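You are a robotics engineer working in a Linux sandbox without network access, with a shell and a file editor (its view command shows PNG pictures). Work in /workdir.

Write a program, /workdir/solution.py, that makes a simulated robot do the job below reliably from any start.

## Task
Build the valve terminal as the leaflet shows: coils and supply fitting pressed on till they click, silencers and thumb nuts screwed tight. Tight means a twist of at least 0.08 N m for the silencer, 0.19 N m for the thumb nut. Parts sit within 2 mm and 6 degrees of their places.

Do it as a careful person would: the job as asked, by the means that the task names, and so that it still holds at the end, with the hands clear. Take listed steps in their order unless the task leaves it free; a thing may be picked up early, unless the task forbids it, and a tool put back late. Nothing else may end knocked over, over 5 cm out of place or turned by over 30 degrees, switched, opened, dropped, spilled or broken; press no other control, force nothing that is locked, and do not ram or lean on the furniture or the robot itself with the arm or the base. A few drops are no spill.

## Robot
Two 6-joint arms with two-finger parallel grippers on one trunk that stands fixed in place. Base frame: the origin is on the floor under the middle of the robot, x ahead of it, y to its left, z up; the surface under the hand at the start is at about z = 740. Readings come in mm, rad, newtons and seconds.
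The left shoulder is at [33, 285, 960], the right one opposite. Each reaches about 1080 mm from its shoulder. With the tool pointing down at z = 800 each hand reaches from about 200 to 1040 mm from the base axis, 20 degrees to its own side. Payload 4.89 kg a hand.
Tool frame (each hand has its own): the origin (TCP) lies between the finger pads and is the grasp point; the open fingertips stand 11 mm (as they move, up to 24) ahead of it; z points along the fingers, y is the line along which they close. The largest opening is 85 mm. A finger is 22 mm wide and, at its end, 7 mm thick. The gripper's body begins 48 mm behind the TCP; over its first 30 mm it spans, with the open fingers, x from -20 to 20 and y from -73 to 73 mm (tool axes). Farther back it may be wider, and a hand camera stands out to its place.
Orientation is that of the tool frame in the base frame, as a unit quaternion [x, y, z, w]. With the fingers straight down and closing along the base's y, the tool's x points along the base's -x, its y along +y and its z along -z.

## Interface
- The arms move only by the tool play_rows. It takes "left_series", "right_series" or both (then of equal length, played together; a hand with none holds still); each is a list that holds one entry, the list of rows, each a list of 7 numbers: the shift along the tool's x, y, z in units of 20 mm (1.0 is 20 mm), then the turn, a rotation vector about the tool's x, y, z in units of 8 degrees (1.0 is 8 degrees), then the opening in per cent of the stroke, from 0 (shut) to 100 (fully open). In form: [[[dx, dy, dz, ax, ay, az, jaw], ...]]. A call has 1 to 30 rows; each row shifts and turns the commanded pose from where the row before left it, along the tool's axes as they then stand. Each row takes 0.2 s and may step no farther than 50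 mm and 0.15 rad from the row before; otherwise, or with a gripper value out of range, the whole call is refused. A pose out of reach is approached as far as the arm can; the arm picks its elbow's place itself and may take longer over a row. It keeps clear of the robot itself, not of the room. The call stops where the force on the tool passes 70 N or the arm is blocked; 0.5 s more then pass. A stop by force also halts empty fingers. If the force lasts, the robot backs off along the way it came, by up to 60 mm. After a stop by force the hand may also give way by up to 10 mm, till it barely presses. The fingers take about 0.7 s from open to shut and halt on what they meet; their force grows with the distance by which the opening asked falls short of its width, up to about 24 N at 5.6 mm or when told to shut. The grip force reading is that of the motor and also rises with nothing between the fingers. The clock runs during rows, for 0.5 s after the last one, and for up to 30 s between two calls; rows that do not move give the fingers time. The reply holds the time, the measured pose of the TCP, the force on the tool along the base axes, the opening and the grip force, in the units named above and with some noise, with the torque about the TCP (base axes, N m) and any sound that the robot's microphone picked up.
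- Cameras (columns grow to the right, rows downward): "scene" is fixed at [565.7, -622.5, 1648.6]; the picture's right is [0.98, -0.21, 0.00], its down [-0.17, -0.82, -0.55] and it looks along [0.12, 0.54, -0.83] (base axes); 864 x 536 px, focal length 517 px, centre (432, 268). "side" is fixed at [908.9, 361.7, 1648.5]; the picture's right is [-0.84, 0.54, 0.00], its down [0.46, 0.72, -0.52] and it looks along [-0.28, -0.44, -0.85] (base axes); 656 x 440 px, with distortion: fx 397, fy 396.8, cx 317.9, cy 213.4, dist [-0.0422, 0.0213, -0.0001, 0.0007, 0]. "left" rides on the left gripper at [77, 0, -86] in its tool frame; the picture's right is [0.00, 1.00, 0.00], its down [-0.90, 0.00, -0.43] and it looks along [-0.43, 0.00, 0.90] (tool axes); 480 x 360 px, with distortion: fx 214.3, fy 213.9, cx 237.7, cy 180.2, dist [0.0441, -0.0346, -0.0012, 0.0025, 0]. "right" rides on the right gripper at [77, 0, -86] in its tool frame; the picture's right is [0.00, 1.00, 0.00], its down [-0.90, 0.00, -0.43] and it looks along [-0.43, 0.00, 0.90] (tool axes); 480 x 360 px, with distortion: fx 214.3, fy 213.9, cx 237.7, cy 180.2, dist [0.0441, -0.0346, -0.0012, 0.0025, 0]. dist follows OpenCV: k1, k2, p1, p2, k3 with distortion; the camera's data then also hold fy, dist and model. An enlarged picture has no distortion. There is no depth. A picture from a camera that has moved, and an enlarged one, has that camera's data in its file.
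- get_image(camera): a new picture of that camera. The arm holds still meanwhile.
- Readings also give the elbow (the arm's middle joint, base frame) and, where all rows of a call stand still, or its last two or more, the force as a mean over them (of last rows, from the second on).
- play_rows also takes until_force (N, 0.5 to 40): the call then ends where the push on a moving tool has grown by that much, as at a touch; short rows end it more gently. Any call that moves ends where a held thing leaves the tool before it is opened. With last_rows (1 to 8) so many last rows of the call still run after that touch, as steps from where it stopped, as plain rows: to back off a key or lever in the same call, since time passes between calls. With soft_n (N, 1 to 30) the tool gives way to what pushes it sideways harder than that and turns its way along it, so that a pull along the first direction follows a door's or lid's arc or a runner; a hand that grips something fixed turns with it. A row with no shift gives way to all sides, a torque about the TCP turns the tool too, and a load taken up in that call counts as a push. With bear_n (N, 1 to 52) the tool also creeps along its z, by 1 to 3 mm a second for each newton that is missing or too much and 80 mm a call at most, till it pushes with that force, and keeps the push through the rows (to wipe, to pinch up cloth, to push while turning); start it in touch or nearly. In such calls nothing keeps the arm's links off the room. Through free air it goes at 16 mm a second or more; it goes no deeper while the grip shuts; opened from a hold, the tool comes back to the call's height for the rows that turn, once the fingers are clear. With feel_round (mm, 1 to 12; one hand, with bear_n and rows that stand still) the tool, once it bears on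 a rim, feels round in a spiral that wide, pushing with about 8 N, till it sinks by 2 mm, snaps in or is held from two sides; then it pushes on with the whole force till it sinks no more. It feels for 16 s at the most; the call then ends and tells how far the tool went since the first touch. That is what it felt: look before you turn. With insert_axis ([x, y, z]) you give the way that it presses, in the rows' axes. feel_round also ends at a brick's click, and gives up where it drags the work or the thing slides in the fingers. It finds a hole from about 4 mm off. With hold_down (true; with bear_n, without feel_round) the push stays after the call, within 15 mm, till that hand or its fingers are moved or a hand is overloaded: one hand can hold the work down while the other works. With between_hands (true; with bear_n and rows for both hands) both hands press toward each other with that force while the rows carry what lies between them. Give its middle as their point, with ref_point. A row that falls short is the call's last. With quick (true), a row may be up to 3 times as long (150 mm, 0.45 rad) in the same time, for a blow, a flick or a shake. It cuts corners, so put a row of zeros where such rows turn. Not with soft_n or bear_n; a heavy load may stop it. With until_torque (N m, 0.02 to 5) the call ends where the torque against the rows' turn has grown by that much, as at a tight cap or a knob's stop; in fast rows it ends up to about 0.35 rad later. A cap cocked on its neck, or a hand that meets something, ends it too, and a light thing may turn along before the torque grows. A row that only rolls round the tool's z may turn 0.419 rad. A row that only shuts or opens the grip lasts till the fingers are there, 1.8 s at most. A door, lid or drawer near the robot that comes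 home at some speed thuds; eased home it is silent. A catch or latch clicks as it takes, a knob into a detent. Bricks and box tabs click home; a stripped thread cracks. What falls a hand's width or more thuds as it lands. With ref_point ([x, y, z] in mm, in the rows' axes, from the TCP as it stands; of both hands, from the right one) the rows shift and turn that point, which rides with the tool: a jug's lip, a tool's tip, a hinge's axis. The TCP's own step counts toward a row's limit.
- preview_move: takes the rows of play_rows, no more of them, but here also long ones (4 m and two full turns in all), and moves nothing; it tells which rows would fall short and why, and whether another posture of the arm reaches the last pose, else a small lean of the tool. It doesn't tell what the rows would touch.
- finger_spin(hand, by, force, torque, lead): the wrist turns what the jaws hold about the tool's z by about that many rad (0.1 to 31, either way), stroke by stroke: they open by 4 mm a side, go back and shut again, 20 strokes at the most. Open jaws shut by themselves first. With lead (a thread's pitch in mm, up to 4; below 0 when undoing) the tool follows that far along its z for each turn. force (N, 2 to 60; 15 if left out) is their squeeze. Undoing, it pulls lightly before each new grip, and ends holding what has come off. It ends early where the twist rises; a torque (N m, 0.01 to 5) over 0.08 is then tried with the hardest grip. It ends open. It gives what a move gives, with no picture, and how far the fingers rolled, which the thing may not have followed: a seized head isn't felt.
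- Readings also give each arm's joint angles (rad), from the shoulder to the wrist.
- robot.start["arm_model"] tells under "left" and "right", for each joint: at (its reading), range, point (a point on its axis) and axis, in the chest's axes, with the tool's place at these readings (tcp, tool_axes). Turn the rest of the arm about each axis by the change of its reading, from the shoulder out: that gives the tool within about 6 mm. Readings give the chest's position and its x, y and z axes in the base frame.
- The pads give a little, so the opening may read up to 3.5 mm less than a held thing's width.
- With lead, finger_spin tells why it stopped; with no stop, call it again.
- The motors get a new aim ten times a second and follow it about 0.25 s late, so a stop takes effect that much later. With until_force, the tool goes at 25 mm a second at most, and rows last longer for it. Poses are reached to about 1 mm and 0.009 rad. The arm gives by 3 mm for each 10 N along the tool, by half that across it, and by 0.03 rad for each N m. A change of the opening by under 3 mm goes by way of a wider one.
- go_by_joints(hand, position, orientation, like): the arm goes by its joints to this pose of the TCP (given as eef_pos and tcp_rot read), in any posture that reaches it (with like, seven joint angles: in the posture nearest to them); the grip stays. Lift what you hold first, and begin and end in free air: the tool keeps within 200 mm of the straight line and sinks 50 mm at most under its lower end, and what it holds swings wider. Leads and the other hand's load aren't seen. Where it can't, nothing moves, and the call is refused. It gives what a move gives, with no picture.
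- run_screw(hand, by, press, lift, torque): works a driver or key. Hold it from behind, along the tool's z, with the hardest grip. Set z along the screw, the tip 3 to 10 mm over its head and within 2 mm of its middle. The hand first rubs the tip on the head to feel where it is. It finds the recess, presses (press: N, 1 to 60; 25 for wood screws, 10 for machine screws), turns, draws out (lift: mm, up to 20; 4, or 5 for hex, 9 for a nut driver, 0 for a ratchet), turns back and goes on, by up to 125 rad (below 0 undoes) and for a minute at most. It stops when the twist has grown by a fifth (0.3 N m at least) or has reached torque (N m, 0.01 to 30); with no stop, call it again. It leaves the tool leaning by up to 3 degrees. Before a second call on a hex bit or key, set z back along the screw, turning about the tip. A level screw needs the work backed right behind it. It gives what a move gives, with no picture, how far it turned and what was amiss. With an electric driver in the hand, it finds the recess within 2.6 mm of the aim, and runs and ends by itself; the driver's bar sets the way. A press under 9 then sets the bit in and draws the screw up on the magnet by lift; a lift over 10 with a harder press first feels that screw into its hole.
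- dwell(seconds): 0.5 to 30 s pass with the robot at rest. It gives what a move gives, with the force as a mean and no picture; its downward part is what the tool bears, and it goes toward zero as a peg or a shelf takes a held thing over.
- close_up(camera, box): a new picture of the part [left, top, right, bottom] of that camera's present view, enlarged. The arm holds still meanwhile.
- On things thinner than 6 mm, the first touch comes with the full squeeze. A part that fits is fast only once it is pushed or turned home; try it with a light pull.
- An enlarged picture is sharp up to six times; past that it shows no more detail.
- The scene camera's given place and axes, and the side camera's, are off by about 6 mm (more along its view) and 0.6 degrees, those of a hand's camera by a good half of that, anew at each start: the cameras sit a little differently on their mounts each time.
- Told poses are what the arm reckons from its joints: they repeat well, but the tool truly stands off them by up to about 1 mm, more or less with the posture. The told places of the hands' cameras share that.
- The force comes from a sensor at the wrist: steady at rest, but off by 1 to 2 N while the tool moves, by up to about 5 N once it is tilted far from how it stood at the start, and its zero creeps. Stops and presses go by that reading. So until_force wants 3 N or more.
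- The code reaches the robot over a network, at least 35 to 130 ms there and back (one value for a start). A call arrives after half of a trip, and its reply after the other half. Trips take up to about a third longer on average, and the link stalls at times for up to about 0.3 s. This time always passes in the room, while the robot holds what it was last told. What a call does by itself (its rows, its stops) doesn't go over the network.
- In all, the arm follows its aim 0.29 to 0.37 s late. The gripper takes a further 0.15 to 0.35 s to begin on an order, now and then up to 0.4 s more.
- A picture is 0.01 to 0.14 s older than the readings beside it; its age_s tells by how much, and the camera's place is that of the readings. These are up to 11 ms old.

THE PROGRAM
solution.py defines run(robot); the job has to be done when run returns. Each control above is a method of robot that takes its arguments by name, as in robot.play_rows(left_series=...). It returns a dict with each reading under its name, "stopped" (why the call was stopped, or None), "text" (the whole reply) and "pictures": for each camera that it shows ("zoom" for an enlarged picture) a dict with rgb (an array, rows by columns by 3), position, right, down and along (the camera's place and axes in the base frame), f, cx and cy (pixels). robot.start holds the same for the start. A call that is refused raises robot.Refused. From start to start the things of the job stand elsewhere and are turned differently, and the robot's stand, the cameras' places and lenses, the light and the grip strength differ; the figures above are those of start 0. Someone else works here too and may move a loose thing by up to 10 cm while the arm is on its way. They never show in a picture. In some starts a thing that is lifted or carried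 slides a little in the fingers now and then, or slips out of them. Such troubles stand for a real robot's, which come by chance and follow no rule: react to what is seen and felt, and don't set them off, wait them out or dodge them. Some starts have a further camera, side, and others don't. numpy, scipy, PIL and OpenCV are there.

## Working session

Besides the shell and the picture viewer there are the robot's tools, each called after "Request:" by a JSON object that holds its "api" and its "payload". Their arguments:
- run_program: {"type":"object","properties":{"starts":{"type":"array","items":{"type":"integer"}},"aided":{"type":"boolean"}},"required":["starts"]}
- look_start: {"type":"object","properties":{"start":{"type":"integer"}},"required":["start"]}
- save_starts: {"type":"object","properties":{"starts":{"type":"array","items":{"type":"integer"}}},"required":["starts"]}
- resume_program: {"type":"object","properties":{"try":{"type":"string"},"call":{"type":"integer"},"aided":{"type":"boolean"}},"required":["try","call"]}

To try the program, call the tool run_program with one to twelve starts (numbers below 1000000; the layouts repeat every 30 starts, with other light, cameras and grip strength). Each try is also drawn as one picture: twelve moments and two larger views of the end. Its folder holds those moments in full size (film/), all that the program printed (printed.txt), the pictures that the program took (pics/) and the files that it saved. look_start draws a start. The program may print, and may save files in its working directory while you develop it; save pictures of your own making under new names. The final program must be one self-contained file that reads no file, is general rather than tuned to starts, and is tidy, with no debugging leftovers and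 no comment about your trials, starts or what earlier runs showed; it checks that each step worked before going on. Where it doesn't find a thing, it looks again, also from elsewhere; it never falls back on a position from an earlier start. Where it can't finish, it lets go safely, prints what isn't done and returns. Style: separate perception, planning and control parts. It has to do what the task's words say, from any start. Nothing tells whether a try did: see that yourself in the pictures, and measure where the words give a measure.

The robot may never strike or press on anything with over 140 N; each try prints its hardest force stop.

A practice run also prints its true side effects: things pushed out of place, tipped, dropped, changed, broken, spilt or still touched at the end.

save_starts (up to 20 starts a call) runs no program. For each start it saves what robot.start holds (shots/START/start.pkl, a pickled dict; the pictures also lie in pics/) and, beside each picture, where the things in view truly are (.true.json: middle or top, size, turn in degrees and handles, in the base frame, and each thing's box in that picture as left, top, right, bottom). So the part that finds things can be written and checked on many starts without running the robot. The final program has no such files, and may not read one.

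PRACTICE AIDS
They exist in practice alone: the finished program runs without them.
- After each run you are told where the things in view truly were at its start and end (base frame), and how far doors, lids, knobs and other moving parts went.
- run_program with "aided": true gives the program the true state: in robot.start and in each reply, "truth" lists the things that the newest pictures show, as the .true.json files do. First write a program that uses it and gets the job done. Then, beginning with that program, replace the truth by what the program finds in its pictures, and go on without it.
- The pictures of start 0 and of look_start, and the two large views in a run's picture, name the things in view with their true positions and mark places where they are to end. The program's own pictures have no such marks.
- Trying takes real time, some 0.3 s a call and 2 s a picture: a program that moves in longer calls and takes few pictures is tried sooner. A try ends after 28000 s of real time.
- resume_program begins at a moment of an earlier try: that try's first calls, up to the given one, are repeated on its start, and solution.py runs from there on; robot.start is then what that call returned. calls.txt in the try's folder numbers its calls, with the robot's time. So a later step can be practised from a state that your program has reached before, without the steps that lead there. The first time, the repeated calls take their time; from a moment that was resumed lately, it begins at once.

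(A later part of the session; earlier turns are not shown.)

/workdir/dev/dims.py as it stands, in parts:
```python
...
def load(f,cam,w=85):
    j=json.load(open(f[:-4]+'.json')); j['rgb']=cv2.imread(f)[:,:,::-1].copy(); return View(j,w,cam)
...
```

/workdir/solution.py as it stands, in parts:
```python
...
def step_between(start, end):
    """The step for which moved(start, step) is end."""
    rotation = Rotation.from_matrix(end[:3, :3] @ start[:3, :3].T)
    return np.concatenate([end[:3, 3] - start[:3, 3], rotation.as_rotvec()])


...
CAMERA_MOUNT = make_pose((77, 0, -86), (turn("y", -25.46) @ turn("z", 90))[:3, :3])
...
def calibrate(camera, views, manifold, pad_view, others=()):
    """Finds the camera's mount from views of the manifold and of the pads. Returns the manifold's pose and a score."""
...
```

```bash
cd /workdir; cat dev/src/4a_reach.py dev/src/5_control.py dev/collect.py
```

```text
# ======================================================================
# PLANNING
# ======================================================================

Posture = namedtuple("Posture", "wrist forward sideways forearm_end stretch roll")


class Kinematics:
    """One arm with its elbow up: where its wrist is for a pose of the tool, and whether it reaches it."""

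    def __init__(self, start, hand):
        model = start["arm_model"][hand]
        points, axes = np.array(model["point"]), np.array(model["axis"])
        self.base = np.array(start["chest position"]) + points[0]
        self.hand_length = (np.array(model["tcp"]) - points[5]) @ model["tool_axes"][2]
        self.wrist_length = abs((points[6] - points[5]) @ axes[5])
        self.offset = (points[5] - points[0]) @ axes[1]
        self.length = sum(norm(np.cross(points[b] - points[a], axes[1])) for a, b in ((1, 3), (3, 4)))
        self.roll_limit = np.degrees(model["range"][6][1])

    def posture(self, tool):
        wrist = tool[:3, 3] - self.hand_length * tool[:3, 2]
        out = wrist - self.base
        bearing = np.arctan2(out[1], out[0]) - np.arcsin(self.offset / np.hypot(out[0], out[1]))
        c, s, (x, y, z) = np.cos(bearing), np.sin(bearing), tool[:3, 2]
        sideways, forward = np.array([-s, c, 0]), unit(np.array([-z * c, -z * s, x * c + y * s]))
        end = wrist - self.wrist_length * forward - self.offset * sideways
        roll = np.degrees(np.arctan2(forward @ tool[:3, 1], -forward @ tool[:3, 0]))
        return Posture(wrist, forward, sideways, end, norm(end - self.base), roll)

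    def spare(self, tool):
        """How many mm of reach are left at that pose; below zero if it can't be reached."""
        posture = self.posture(tool)
        if abs(posture.roll) > self.roll_limit - 8 or abs(posture.sideways @ tool[:3, 2]) > 0.88:
            return -1.0
        return self.length - 3 - posture.stretch

    def pulled_in(self, tool):
        """The pose, moved level toward the shoulder as far as reach demands."""
        posture = self.posture(tool)
        out = posture.forearm_end - self.base
        excess = norm(out[:2]) - np.sqrt((self.length - 2) ** 2 - out[2] ** 2)
        return shift(*(-max(0.0, excess) * unit(out[:2]))) @ tool

    def between(self, start, end, share):
        """A pose on the straight way, with the wrist rolling through the range that it has."""
        z = unit((1 - share) * start[:3, 2] + share * end[:3, 2])
        tool = make_pose((1 - share) * start[:3, 3] + share * end[:3, 3], np.c_[z, z, z])
        forward = self.posture(tool).forward
        tool[:3, :3] = np.c_[-forward, np.cross(forward, z), z]
        return tool @ turn("z", (1 - share) * self.posture(start).roll + share * self.posture(end).roll)

    def line(self, start, end, stride, degrees=7.0):
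        """Poses from start to end, at most stride mm and so many degrees apart."""
        a, b = self.posture(start), self.posture(end)
        swing = angle_between(start[:3, 2], end[:3, 2])
        twist = b.roll - a.roll - wrapped(heading(b.sideways) - heading(a.sideways))
        count = int(max(norm(end[:3, 3] - start[:3, 3]) / stride, np.hypot(swing, twist) / degrees)) + 1
        return [self.between(start, end, (i + 1) / count) for i in range(count - 1)] + [end]


# ======================================================================
# CONTROL
# ======================================================================

FULL_OPENING = 85.0


class Trouble(Exception):
    """A step didn't work as planned."""


class Arm:
    """One arm with its gripper and its camera."""

    def __init__(self, robot, hand):
        self.robot, self.hand, self.reply = robot, hand, robot.start
        self.kinematics, self.camera = Kinematics(robot.start, hand), Camera()
        self.lens = robot.start["pictures"][hand]
        self.aim, self.jaw = self.tool, FULL_OPENING

    @property
    def tool(self):
        axes = Rotation.from_quat(self.reply[f"{self.hand}_tcp_rot"]).as_matrix()
        return make_pose(self.reply[f"{self.hand}_eef_pos"], axes)

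    @property
    def force(self):
        return np.array(self.reply[f"{self.hand}_wrist_force"])

    @property
    def torque(self):
        return np.array(self.reply[f"{self.hand}_torque"])

    @property
    def opening(self):
        return self.reply[f"{self.hand}_gripper_width"]

    def rows(self, poses):
        """The rows that take the aim through these poses."""
        rows, at = [], self.aim
        for pose in poses:
            step = step_between(at, pose)
            count = int(max(norm(step[:3]) / 48, norm(step[3:]) / 0.145)) + 1
            for _ in range(count):
                local = step.reshape(2, 3) @ at[:3, :3] / count
                rows.append([*(local[0] / 20).tolist(), *(np.degrees(local[1]) / 8).tolist(),
                             float(100 * self.jaw / FULL_OPENING)])
                at = moved(at, step / count)
        return rows

    def play(self, poses, **options):
        """Moves the aim through the poses. Returns why the move was stopped, or None."""
        rows = self.rows(poses)
        for first in range(0, len(rows), 30):
            self.reply = self.robot.play_rows(**{f"{self.hand}_series": [rows[first:first + 30]]}, **options)
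            if self.reply["stopped"]:
                self.aim = self.tool
                return self.reply["stopped"]
        self.aim = poses[-1]
        return None

    def follow(self, poses):
        """Moves through free air and comes to rest."""
        stopped = self.play([*poses, poses[-1]])
        self.aim = self.tool
        error = step_between(self.tool, poses[-1])
        if stopped or norm(error[:3]) > 8 or norm(error[3:]) > 0.06:
            raise Trouble(f"the {self.hand} hand didn't get to its place ({stopped or 'it fell short'})")

    def go(self, pose, stride=40.0):
        self.follow([self.kinematics.pulled_in(p) for p in self.kinematics.line(self.aim, pose, stride)])

    def set_jaw(self, opening):
        opening = float(np.clip(opening, 0, FULL_OPENING))
        if opening != self.jaw:
            self.jaw = opening
            self.play([self.aim])

    def photograph(self, points, margin=0.0):
        """An enlarged picture of the points and so many mm around them."""
        local = apply(inverse(self.tool @ self.camera.mount), points)
        depth = np.maximum(local[:, 2:], 20)
        pixels = local[:, :2] / depth * self.lens["f"] + (self.lens["cx"], self.lens["cy"])
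        size, border = np.array(self.lens["rgb"].shape[1::-1]), margin * self.lens["f"] / depth
        low, high = np.clip((pixels - border).min(0), 0, size), np.clip((pixels + border).max(0), 0, size)
        half = size * max(1 / 6, *((high - low) / size)) / 2
        middle = np.clip((low + high) / 2, half, size - half)
        corners = [int(round(value)) for value in (*(middle - half), *(middle + half))]
        picture = self.robot.close_up(camera=self.hand, box=corners)["pictures"]["zoom"]
        return View(picture, self.opening, self.camera)


def viewpoint(arm,target,dist,yaw,slant,off):
    c=[(abs(dy)/3+abs(s-slant)+abs(o-off)*.7,yaw+dy,s,o) for dy in range(-90,91,15) for s in range(slant,60,6) for o in (off,off-8)]
    for _,y,s,o in sorted(c):
        T=pointing_down(y,s-o); ray=(T@turn('y',-o))[:3,2]
        T[:3,3]=target-ray*dist-T[:3,:3]@CAMERA_MOUNT[:3,3]
        if arm.kinematics.spare(T)>3 and T[2,3]>850: return T
def run(robot):
    import pickle
    arms={h:Arm(robot,h) for h in ('left','right')}; out=[]
    real=robot.close_up
    def shot(arm,tag,P,m=0):
        v=arm.photograph(P,m); out.append((arm.hand,tag,dict(rgb=v.rgb,f=v.f,centre=v.centre,tool=v.tool,opening=v.opening))); return v
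    def park(a): a.go(shift(450,520 if a.hand=='left' else -520,1050)@pointing_down())
    park(arms['left']); M=None
    for a,g in ((arms['right'],-1),(arms['left'],1)):
        a.go(shift(680,0,1060)@pointing_down(0,4))
        P=grid(np.arange(580,921,10),np.arange(-280,281,10),[BENCH_Z])
        v=shot(a,'top',P); a.camera.balance(v,P); m=find_manifold(v); print(m if m is None else m[:3,3],a.camera.level,a.camera.tint)
        M=m if m is not None else M
        if g<0:
            a.go(shift(M[0,3]+20,M[1,3],1060)@pointing_down(0,28))
            shot(a,'leaflet',apply(M,grid((120,380),(-400,400),(-24,100))))
            for y in (-200,0,200): shot(a,'leaflet2',apply(M,grid((150,330),(y-150,y+150),(-24,50))))
        vs=[]
        for yaw,sl,off,y in ((0,30,5,0),(-75,20,10,60),(75,20,10,-60),(150*g*-1,10,15,0)):
            a.go(viewpoint(a,apply(M,(0,y,0)),250,yaw,sl,off))
            vs.append(shot(a,'calib',apply(M,grid((-35,45),(y-100,y+100) if y else (-157,157),(0,))),8))
        for x,y in ((-115,110),(-115,330),(125,330),(125,110)):
            a.go(viewpoint(a,apply(M,(x,y*g,-24)),340,0,14,14))
            for d in (-125,125): shot(a,'survey',apply(M,grid((x-130,x+130),(y*g+d-165,y*g+d+165),(-24,))))
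            if (x,y)==(125,330): pv=shot(a,'pads',apply(a.tool,grid((-11,11),(-50,50),(0,12))),10)
        park(a)
        print(calibrate(a.camera,vs,M,pv),step_between(CAMERA_MOUNT,a.camera.mount))
    pickle.dump(out,open('views.pkl','wb'))
```

```bash
cd /workdir; cat dev/mont.py dev/truth.py; ls runs/007_start14 runs/007_start14/pics | head -60; cat runs/007_start14/printed.txt; tail -5 runs/007_start14/calls.txt
```

```text
import sys,cv2,numpy as np,glob
# mont.py out cols scale files...
out,cols,sc=sys.argv[1],int(sys.argv[2]),float(sys.argv[3])
ims=[]
for f in sys.argv[4:]:
    im=cv2.imread(f)
    if not ims: H,W=int(im.shape[0]*sc),int(im.shape[1]*sc)
    im=cv2.resize(im,(W,H),interpolation=cv2.INTER_CUBIC if sc>1 else cv2.INTER_AREA)
    cv2.putText(im,f.split('/')[-1][:-4],(4,14),0,.45,(0,0,255),1)
    ims.append(im)
while len(ims)%cols: ims.append(ims[0]*0)
cv2.imwrite(out,np.vstack([np.hstack(ims[i:i+cols]) for i in range(0,len(ims),cols)]),[cv2.IMWRITE_JPEG_QUALITY,92])
import json,glob
def truth(s):
    th={}
    for f in glob.glob(f'/workdir/shots/{s%30}/pics/*.true.json'):
        for t in json.load(open(f))['things']: th[(t['name'],tuple(t['centre']))]=t
    return list(th.values())
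runs/007_start14:
calls.txt
film
film.png
pics
printed.txt
solution.py
views.pkl

runs/007_start14/pics:
000_left.json
000_left.png
000_right.json
000_right.png
000_scene.json
000_scene.png
000_side.json
000_side.png
003_zoom.json
003_zoom.png
006_zoom.json
006_zoom.png
007_zoom.json
007_zoom.png
008_zoom.json
008_zoom.png
009_zoom.json
009_zoom.png
011_zoom.json
011_zoom.png
013_zoom.json
013_zoom.png
016_zoom.json
016_zoom.png
018_zoom.json
018_zoom.png
021_zoom.json
021_zoom.png
022_zoom.json
022_zoom.png
024_zoom.json
024_zoom.png
025_zoom.json
025_zoom.png
027_zoom.json
027_zoom.png
028_zoom.json
028_zoom.png
029_zoom.json
029_zoom.png
032_zoom.json
032_zoom.png
033_zoom.json
033_zoom.png
037_zoom.json
037_zoom.png
039_zoom.json
039_zoom.png
042_zoom.json
042_zoom.png
[818.54040775  -3.92487785 767.66937267] 140.34332275390625 [1.         1.010282   0.98871416]
(array([[ 9.99999275e-01,  1.20453428e-03,  0.00000000e+00,
         8.22338167e+02],
       [-1.20453428e-03,  9.99999275e-01,  0.00000000e+00,
        -4.48066002e+00],
       [ 0.00000000e+00,  0.00000000e+00,  1.00000000e+00,
         7.64243418e+02],
       [ 0.00000000e+00,  0.00000000e+00,  0.00000000e+00,
         1.00000000e+00]]), np.float64(0.8857189827333501)) [-3.07039297e+00  4.70445178e-01  4.55877175e+00  2.03138868e-03
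 -7.91033329e-04  2.63017284e-04]
[820.99097128  -7.43636928 767.45187525] 171.67665100097656 [0.98809594 1.0116953  1.        ]
(array([[ 9.99999999e-01,  4.46156752e-05,  0.00000000e+00,
         8.22068917e+02],
       [-4.46156752e-05,  9.99999999e-01,  0.00000000e+00,
        -4.55435878e+00],
       [ 0.00000000e+00,  0.00000000e+00,  1.00000000e+00,
         7.63110888e+02],
       [ 0.00000000e+00,  0.00000000e+00,  0.00000000e+00,
         1.00000000e+00]]), np.float64(0.8933305007849374)) [ 3.23189678e-01  5.68355620e-01  5.78318475e+00 -3.72445832e-03
 -2.74344228e-03 -3.94555724e-03]
50 69.9 s close_up
51 72.1 s play_rows
52 72.1 s close_up
53 72.2 s close_up
54 76.4 s play_rows
```

```bash
cd /workdir; cat > dev/showviews.py <<'E'
import sys,pickle,cv2,numpy as np
d=pickle.load(open(sys.argv[1]+'/views.pkl','rb'))
tags=sys.argv[3].split(','); cols=int(sys.argv[4]) if len(sys.argv)>4 else 4
ims=[]
for h,t,v in d:
    if t in tags:
        im=np.ascontiguousarray(v['rgb'][:,:,::-1]); im=cv2.copyMakeBorder(im,0,max(0,364-im.shape[0]),0,max(0,484-im.shape[1]),cv2.BORDER_CONSTANT)[:364,:484].copy()
        cv2.putText(im,h[0]+' '+t,(5,15),0,.5,(0,0,255),1); ims.append(im)
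while len(ims)%cols: ims.append(0*ims[0])
cv2.imwrite(sys.argv[2],np.vstack([np.hstack(ims[i:i+cols]) for i in range(0,len(ims),cols)]))
E
python dev/showviews.py runs/007_start14 v/a.png survey; python dev/showviews.py runs/007_start14 v/b.png top,leaflet,leaflet2,pads
```

```text
(no output)
```

View /workdir/v/a.png

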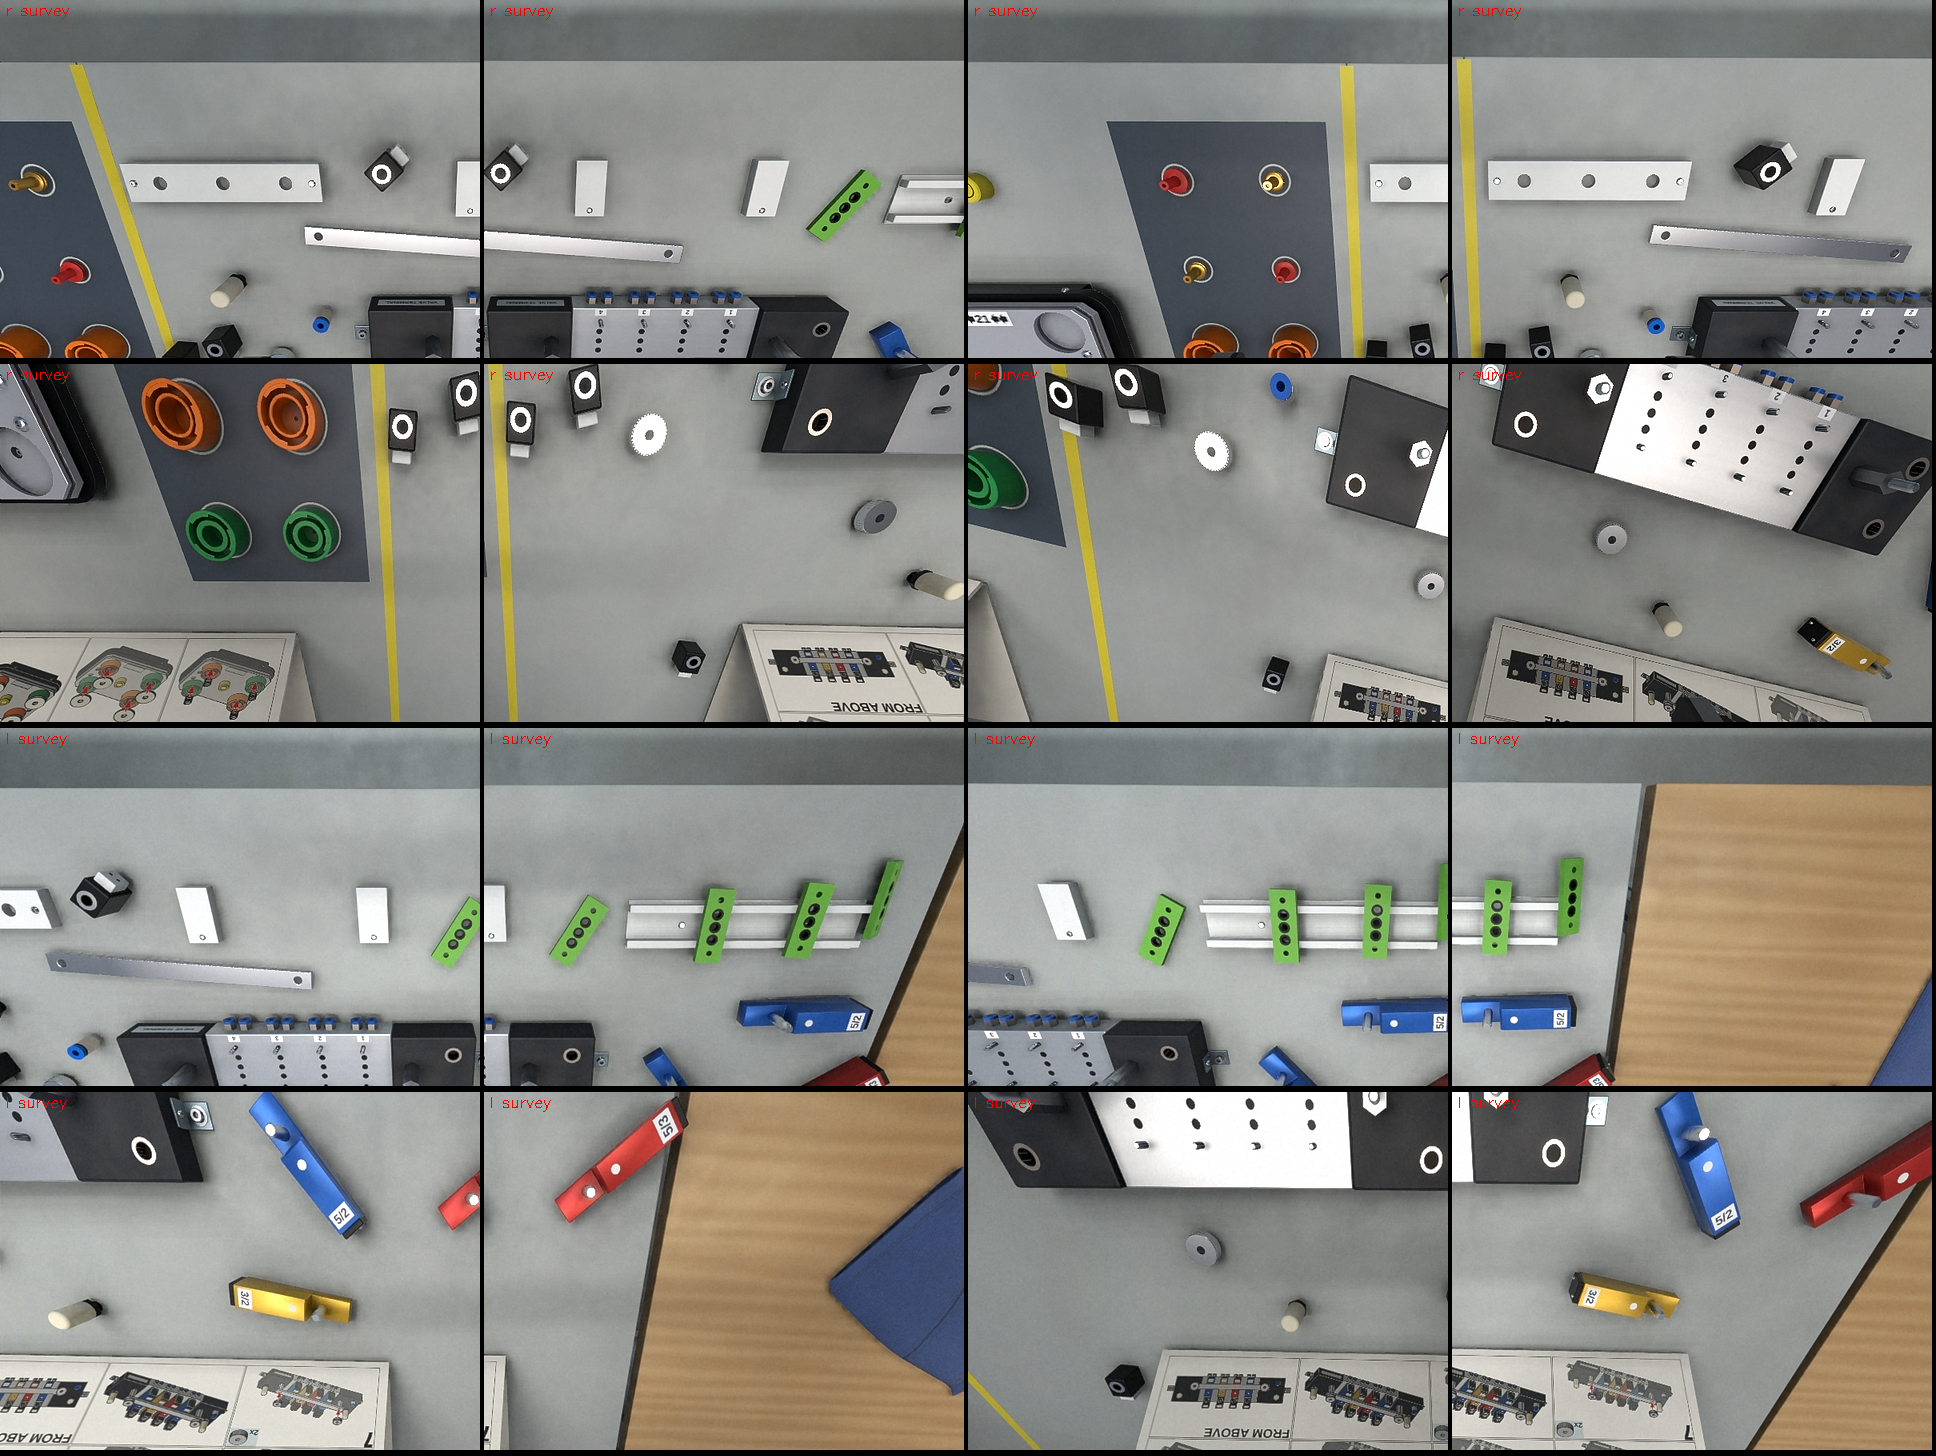

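View /workdir/v/b.png

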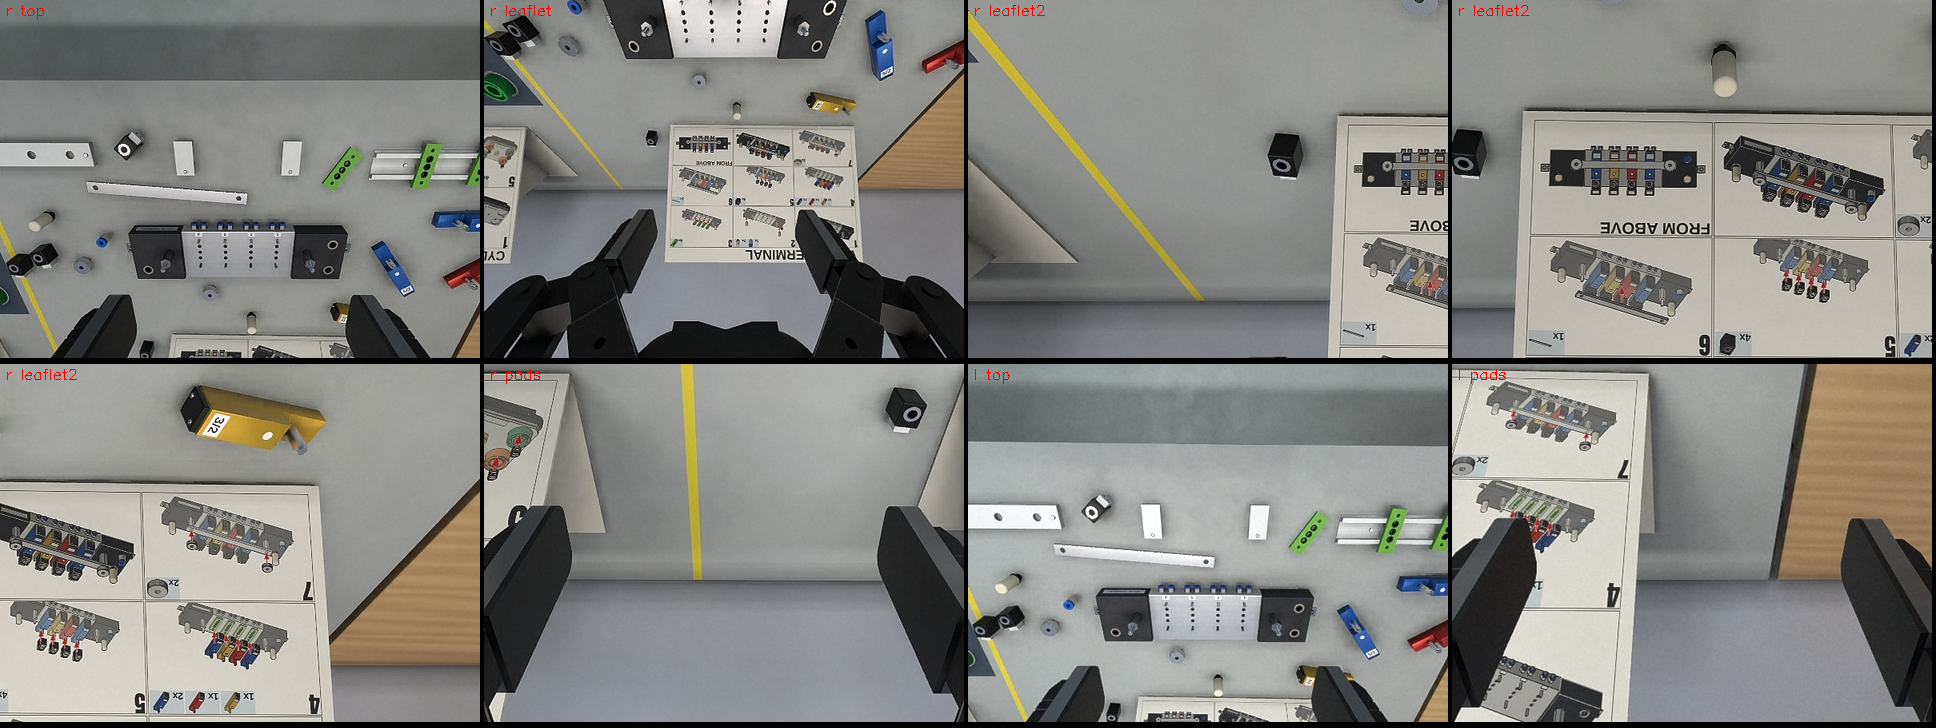

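```bash
cd /workdir; python - <<'E'
s=open('dev/collect.py').read()
s=s.replace("; print(m if m is None else m[:3,3],a.camera.level,a.camera.tint)","")
s=s.replace("        print(calibrate(a.camera,vs,M,pv),step_between(CAMERA_MOUNT,a.camera.mount))\n","        M2,sc=calibrate(a.camera,vs,M,pv); print(M2[:3,3].round(1),round(sc,2)); cal[a.hand]=(M2,a.camera.mount,a.camera.tint,a.camera.level)\n")
s=s.replace("out=[]\n","out=[]; cal={}\n",1)
s+="\n    pickle.dump(cal,open('cal.pkl','wb'))\n"
open('dev/collect.py','w').write(s)
E
cat dev/src/{1,2a,2b,3a,3b,4a,5}_*.py dev/collect.py > solution.py; python -c "import solution"; tail -8 solution.py
```

```text
            a.go(viewpoint(a,apply(M,(x,y*g,-24)),340,0,14,14))
            for d in (-125,125): shot(a,'survey',apply(M,grid((x-130,x+130),(y*g+d-165,y*g+d+165),(-24,))))
            if (x,y)==(125,330): pv=shot(a,'pads',apply(a.tool,grid((-11,11),(-50,50),(0,12))),10)
        park(a)
        M2,sc=calibrate(a.camera,vs,M,pv); print(M2[:3,3].round(1),round(sc,2)); cal[a.hand]=(M2,a.camera.mount,a.camera.tint,a.camera.level)
    pickle.dump(out,open('views.pkl','wb'))

    pickle.dump(cal,open('cal.pkl','wb'))
```

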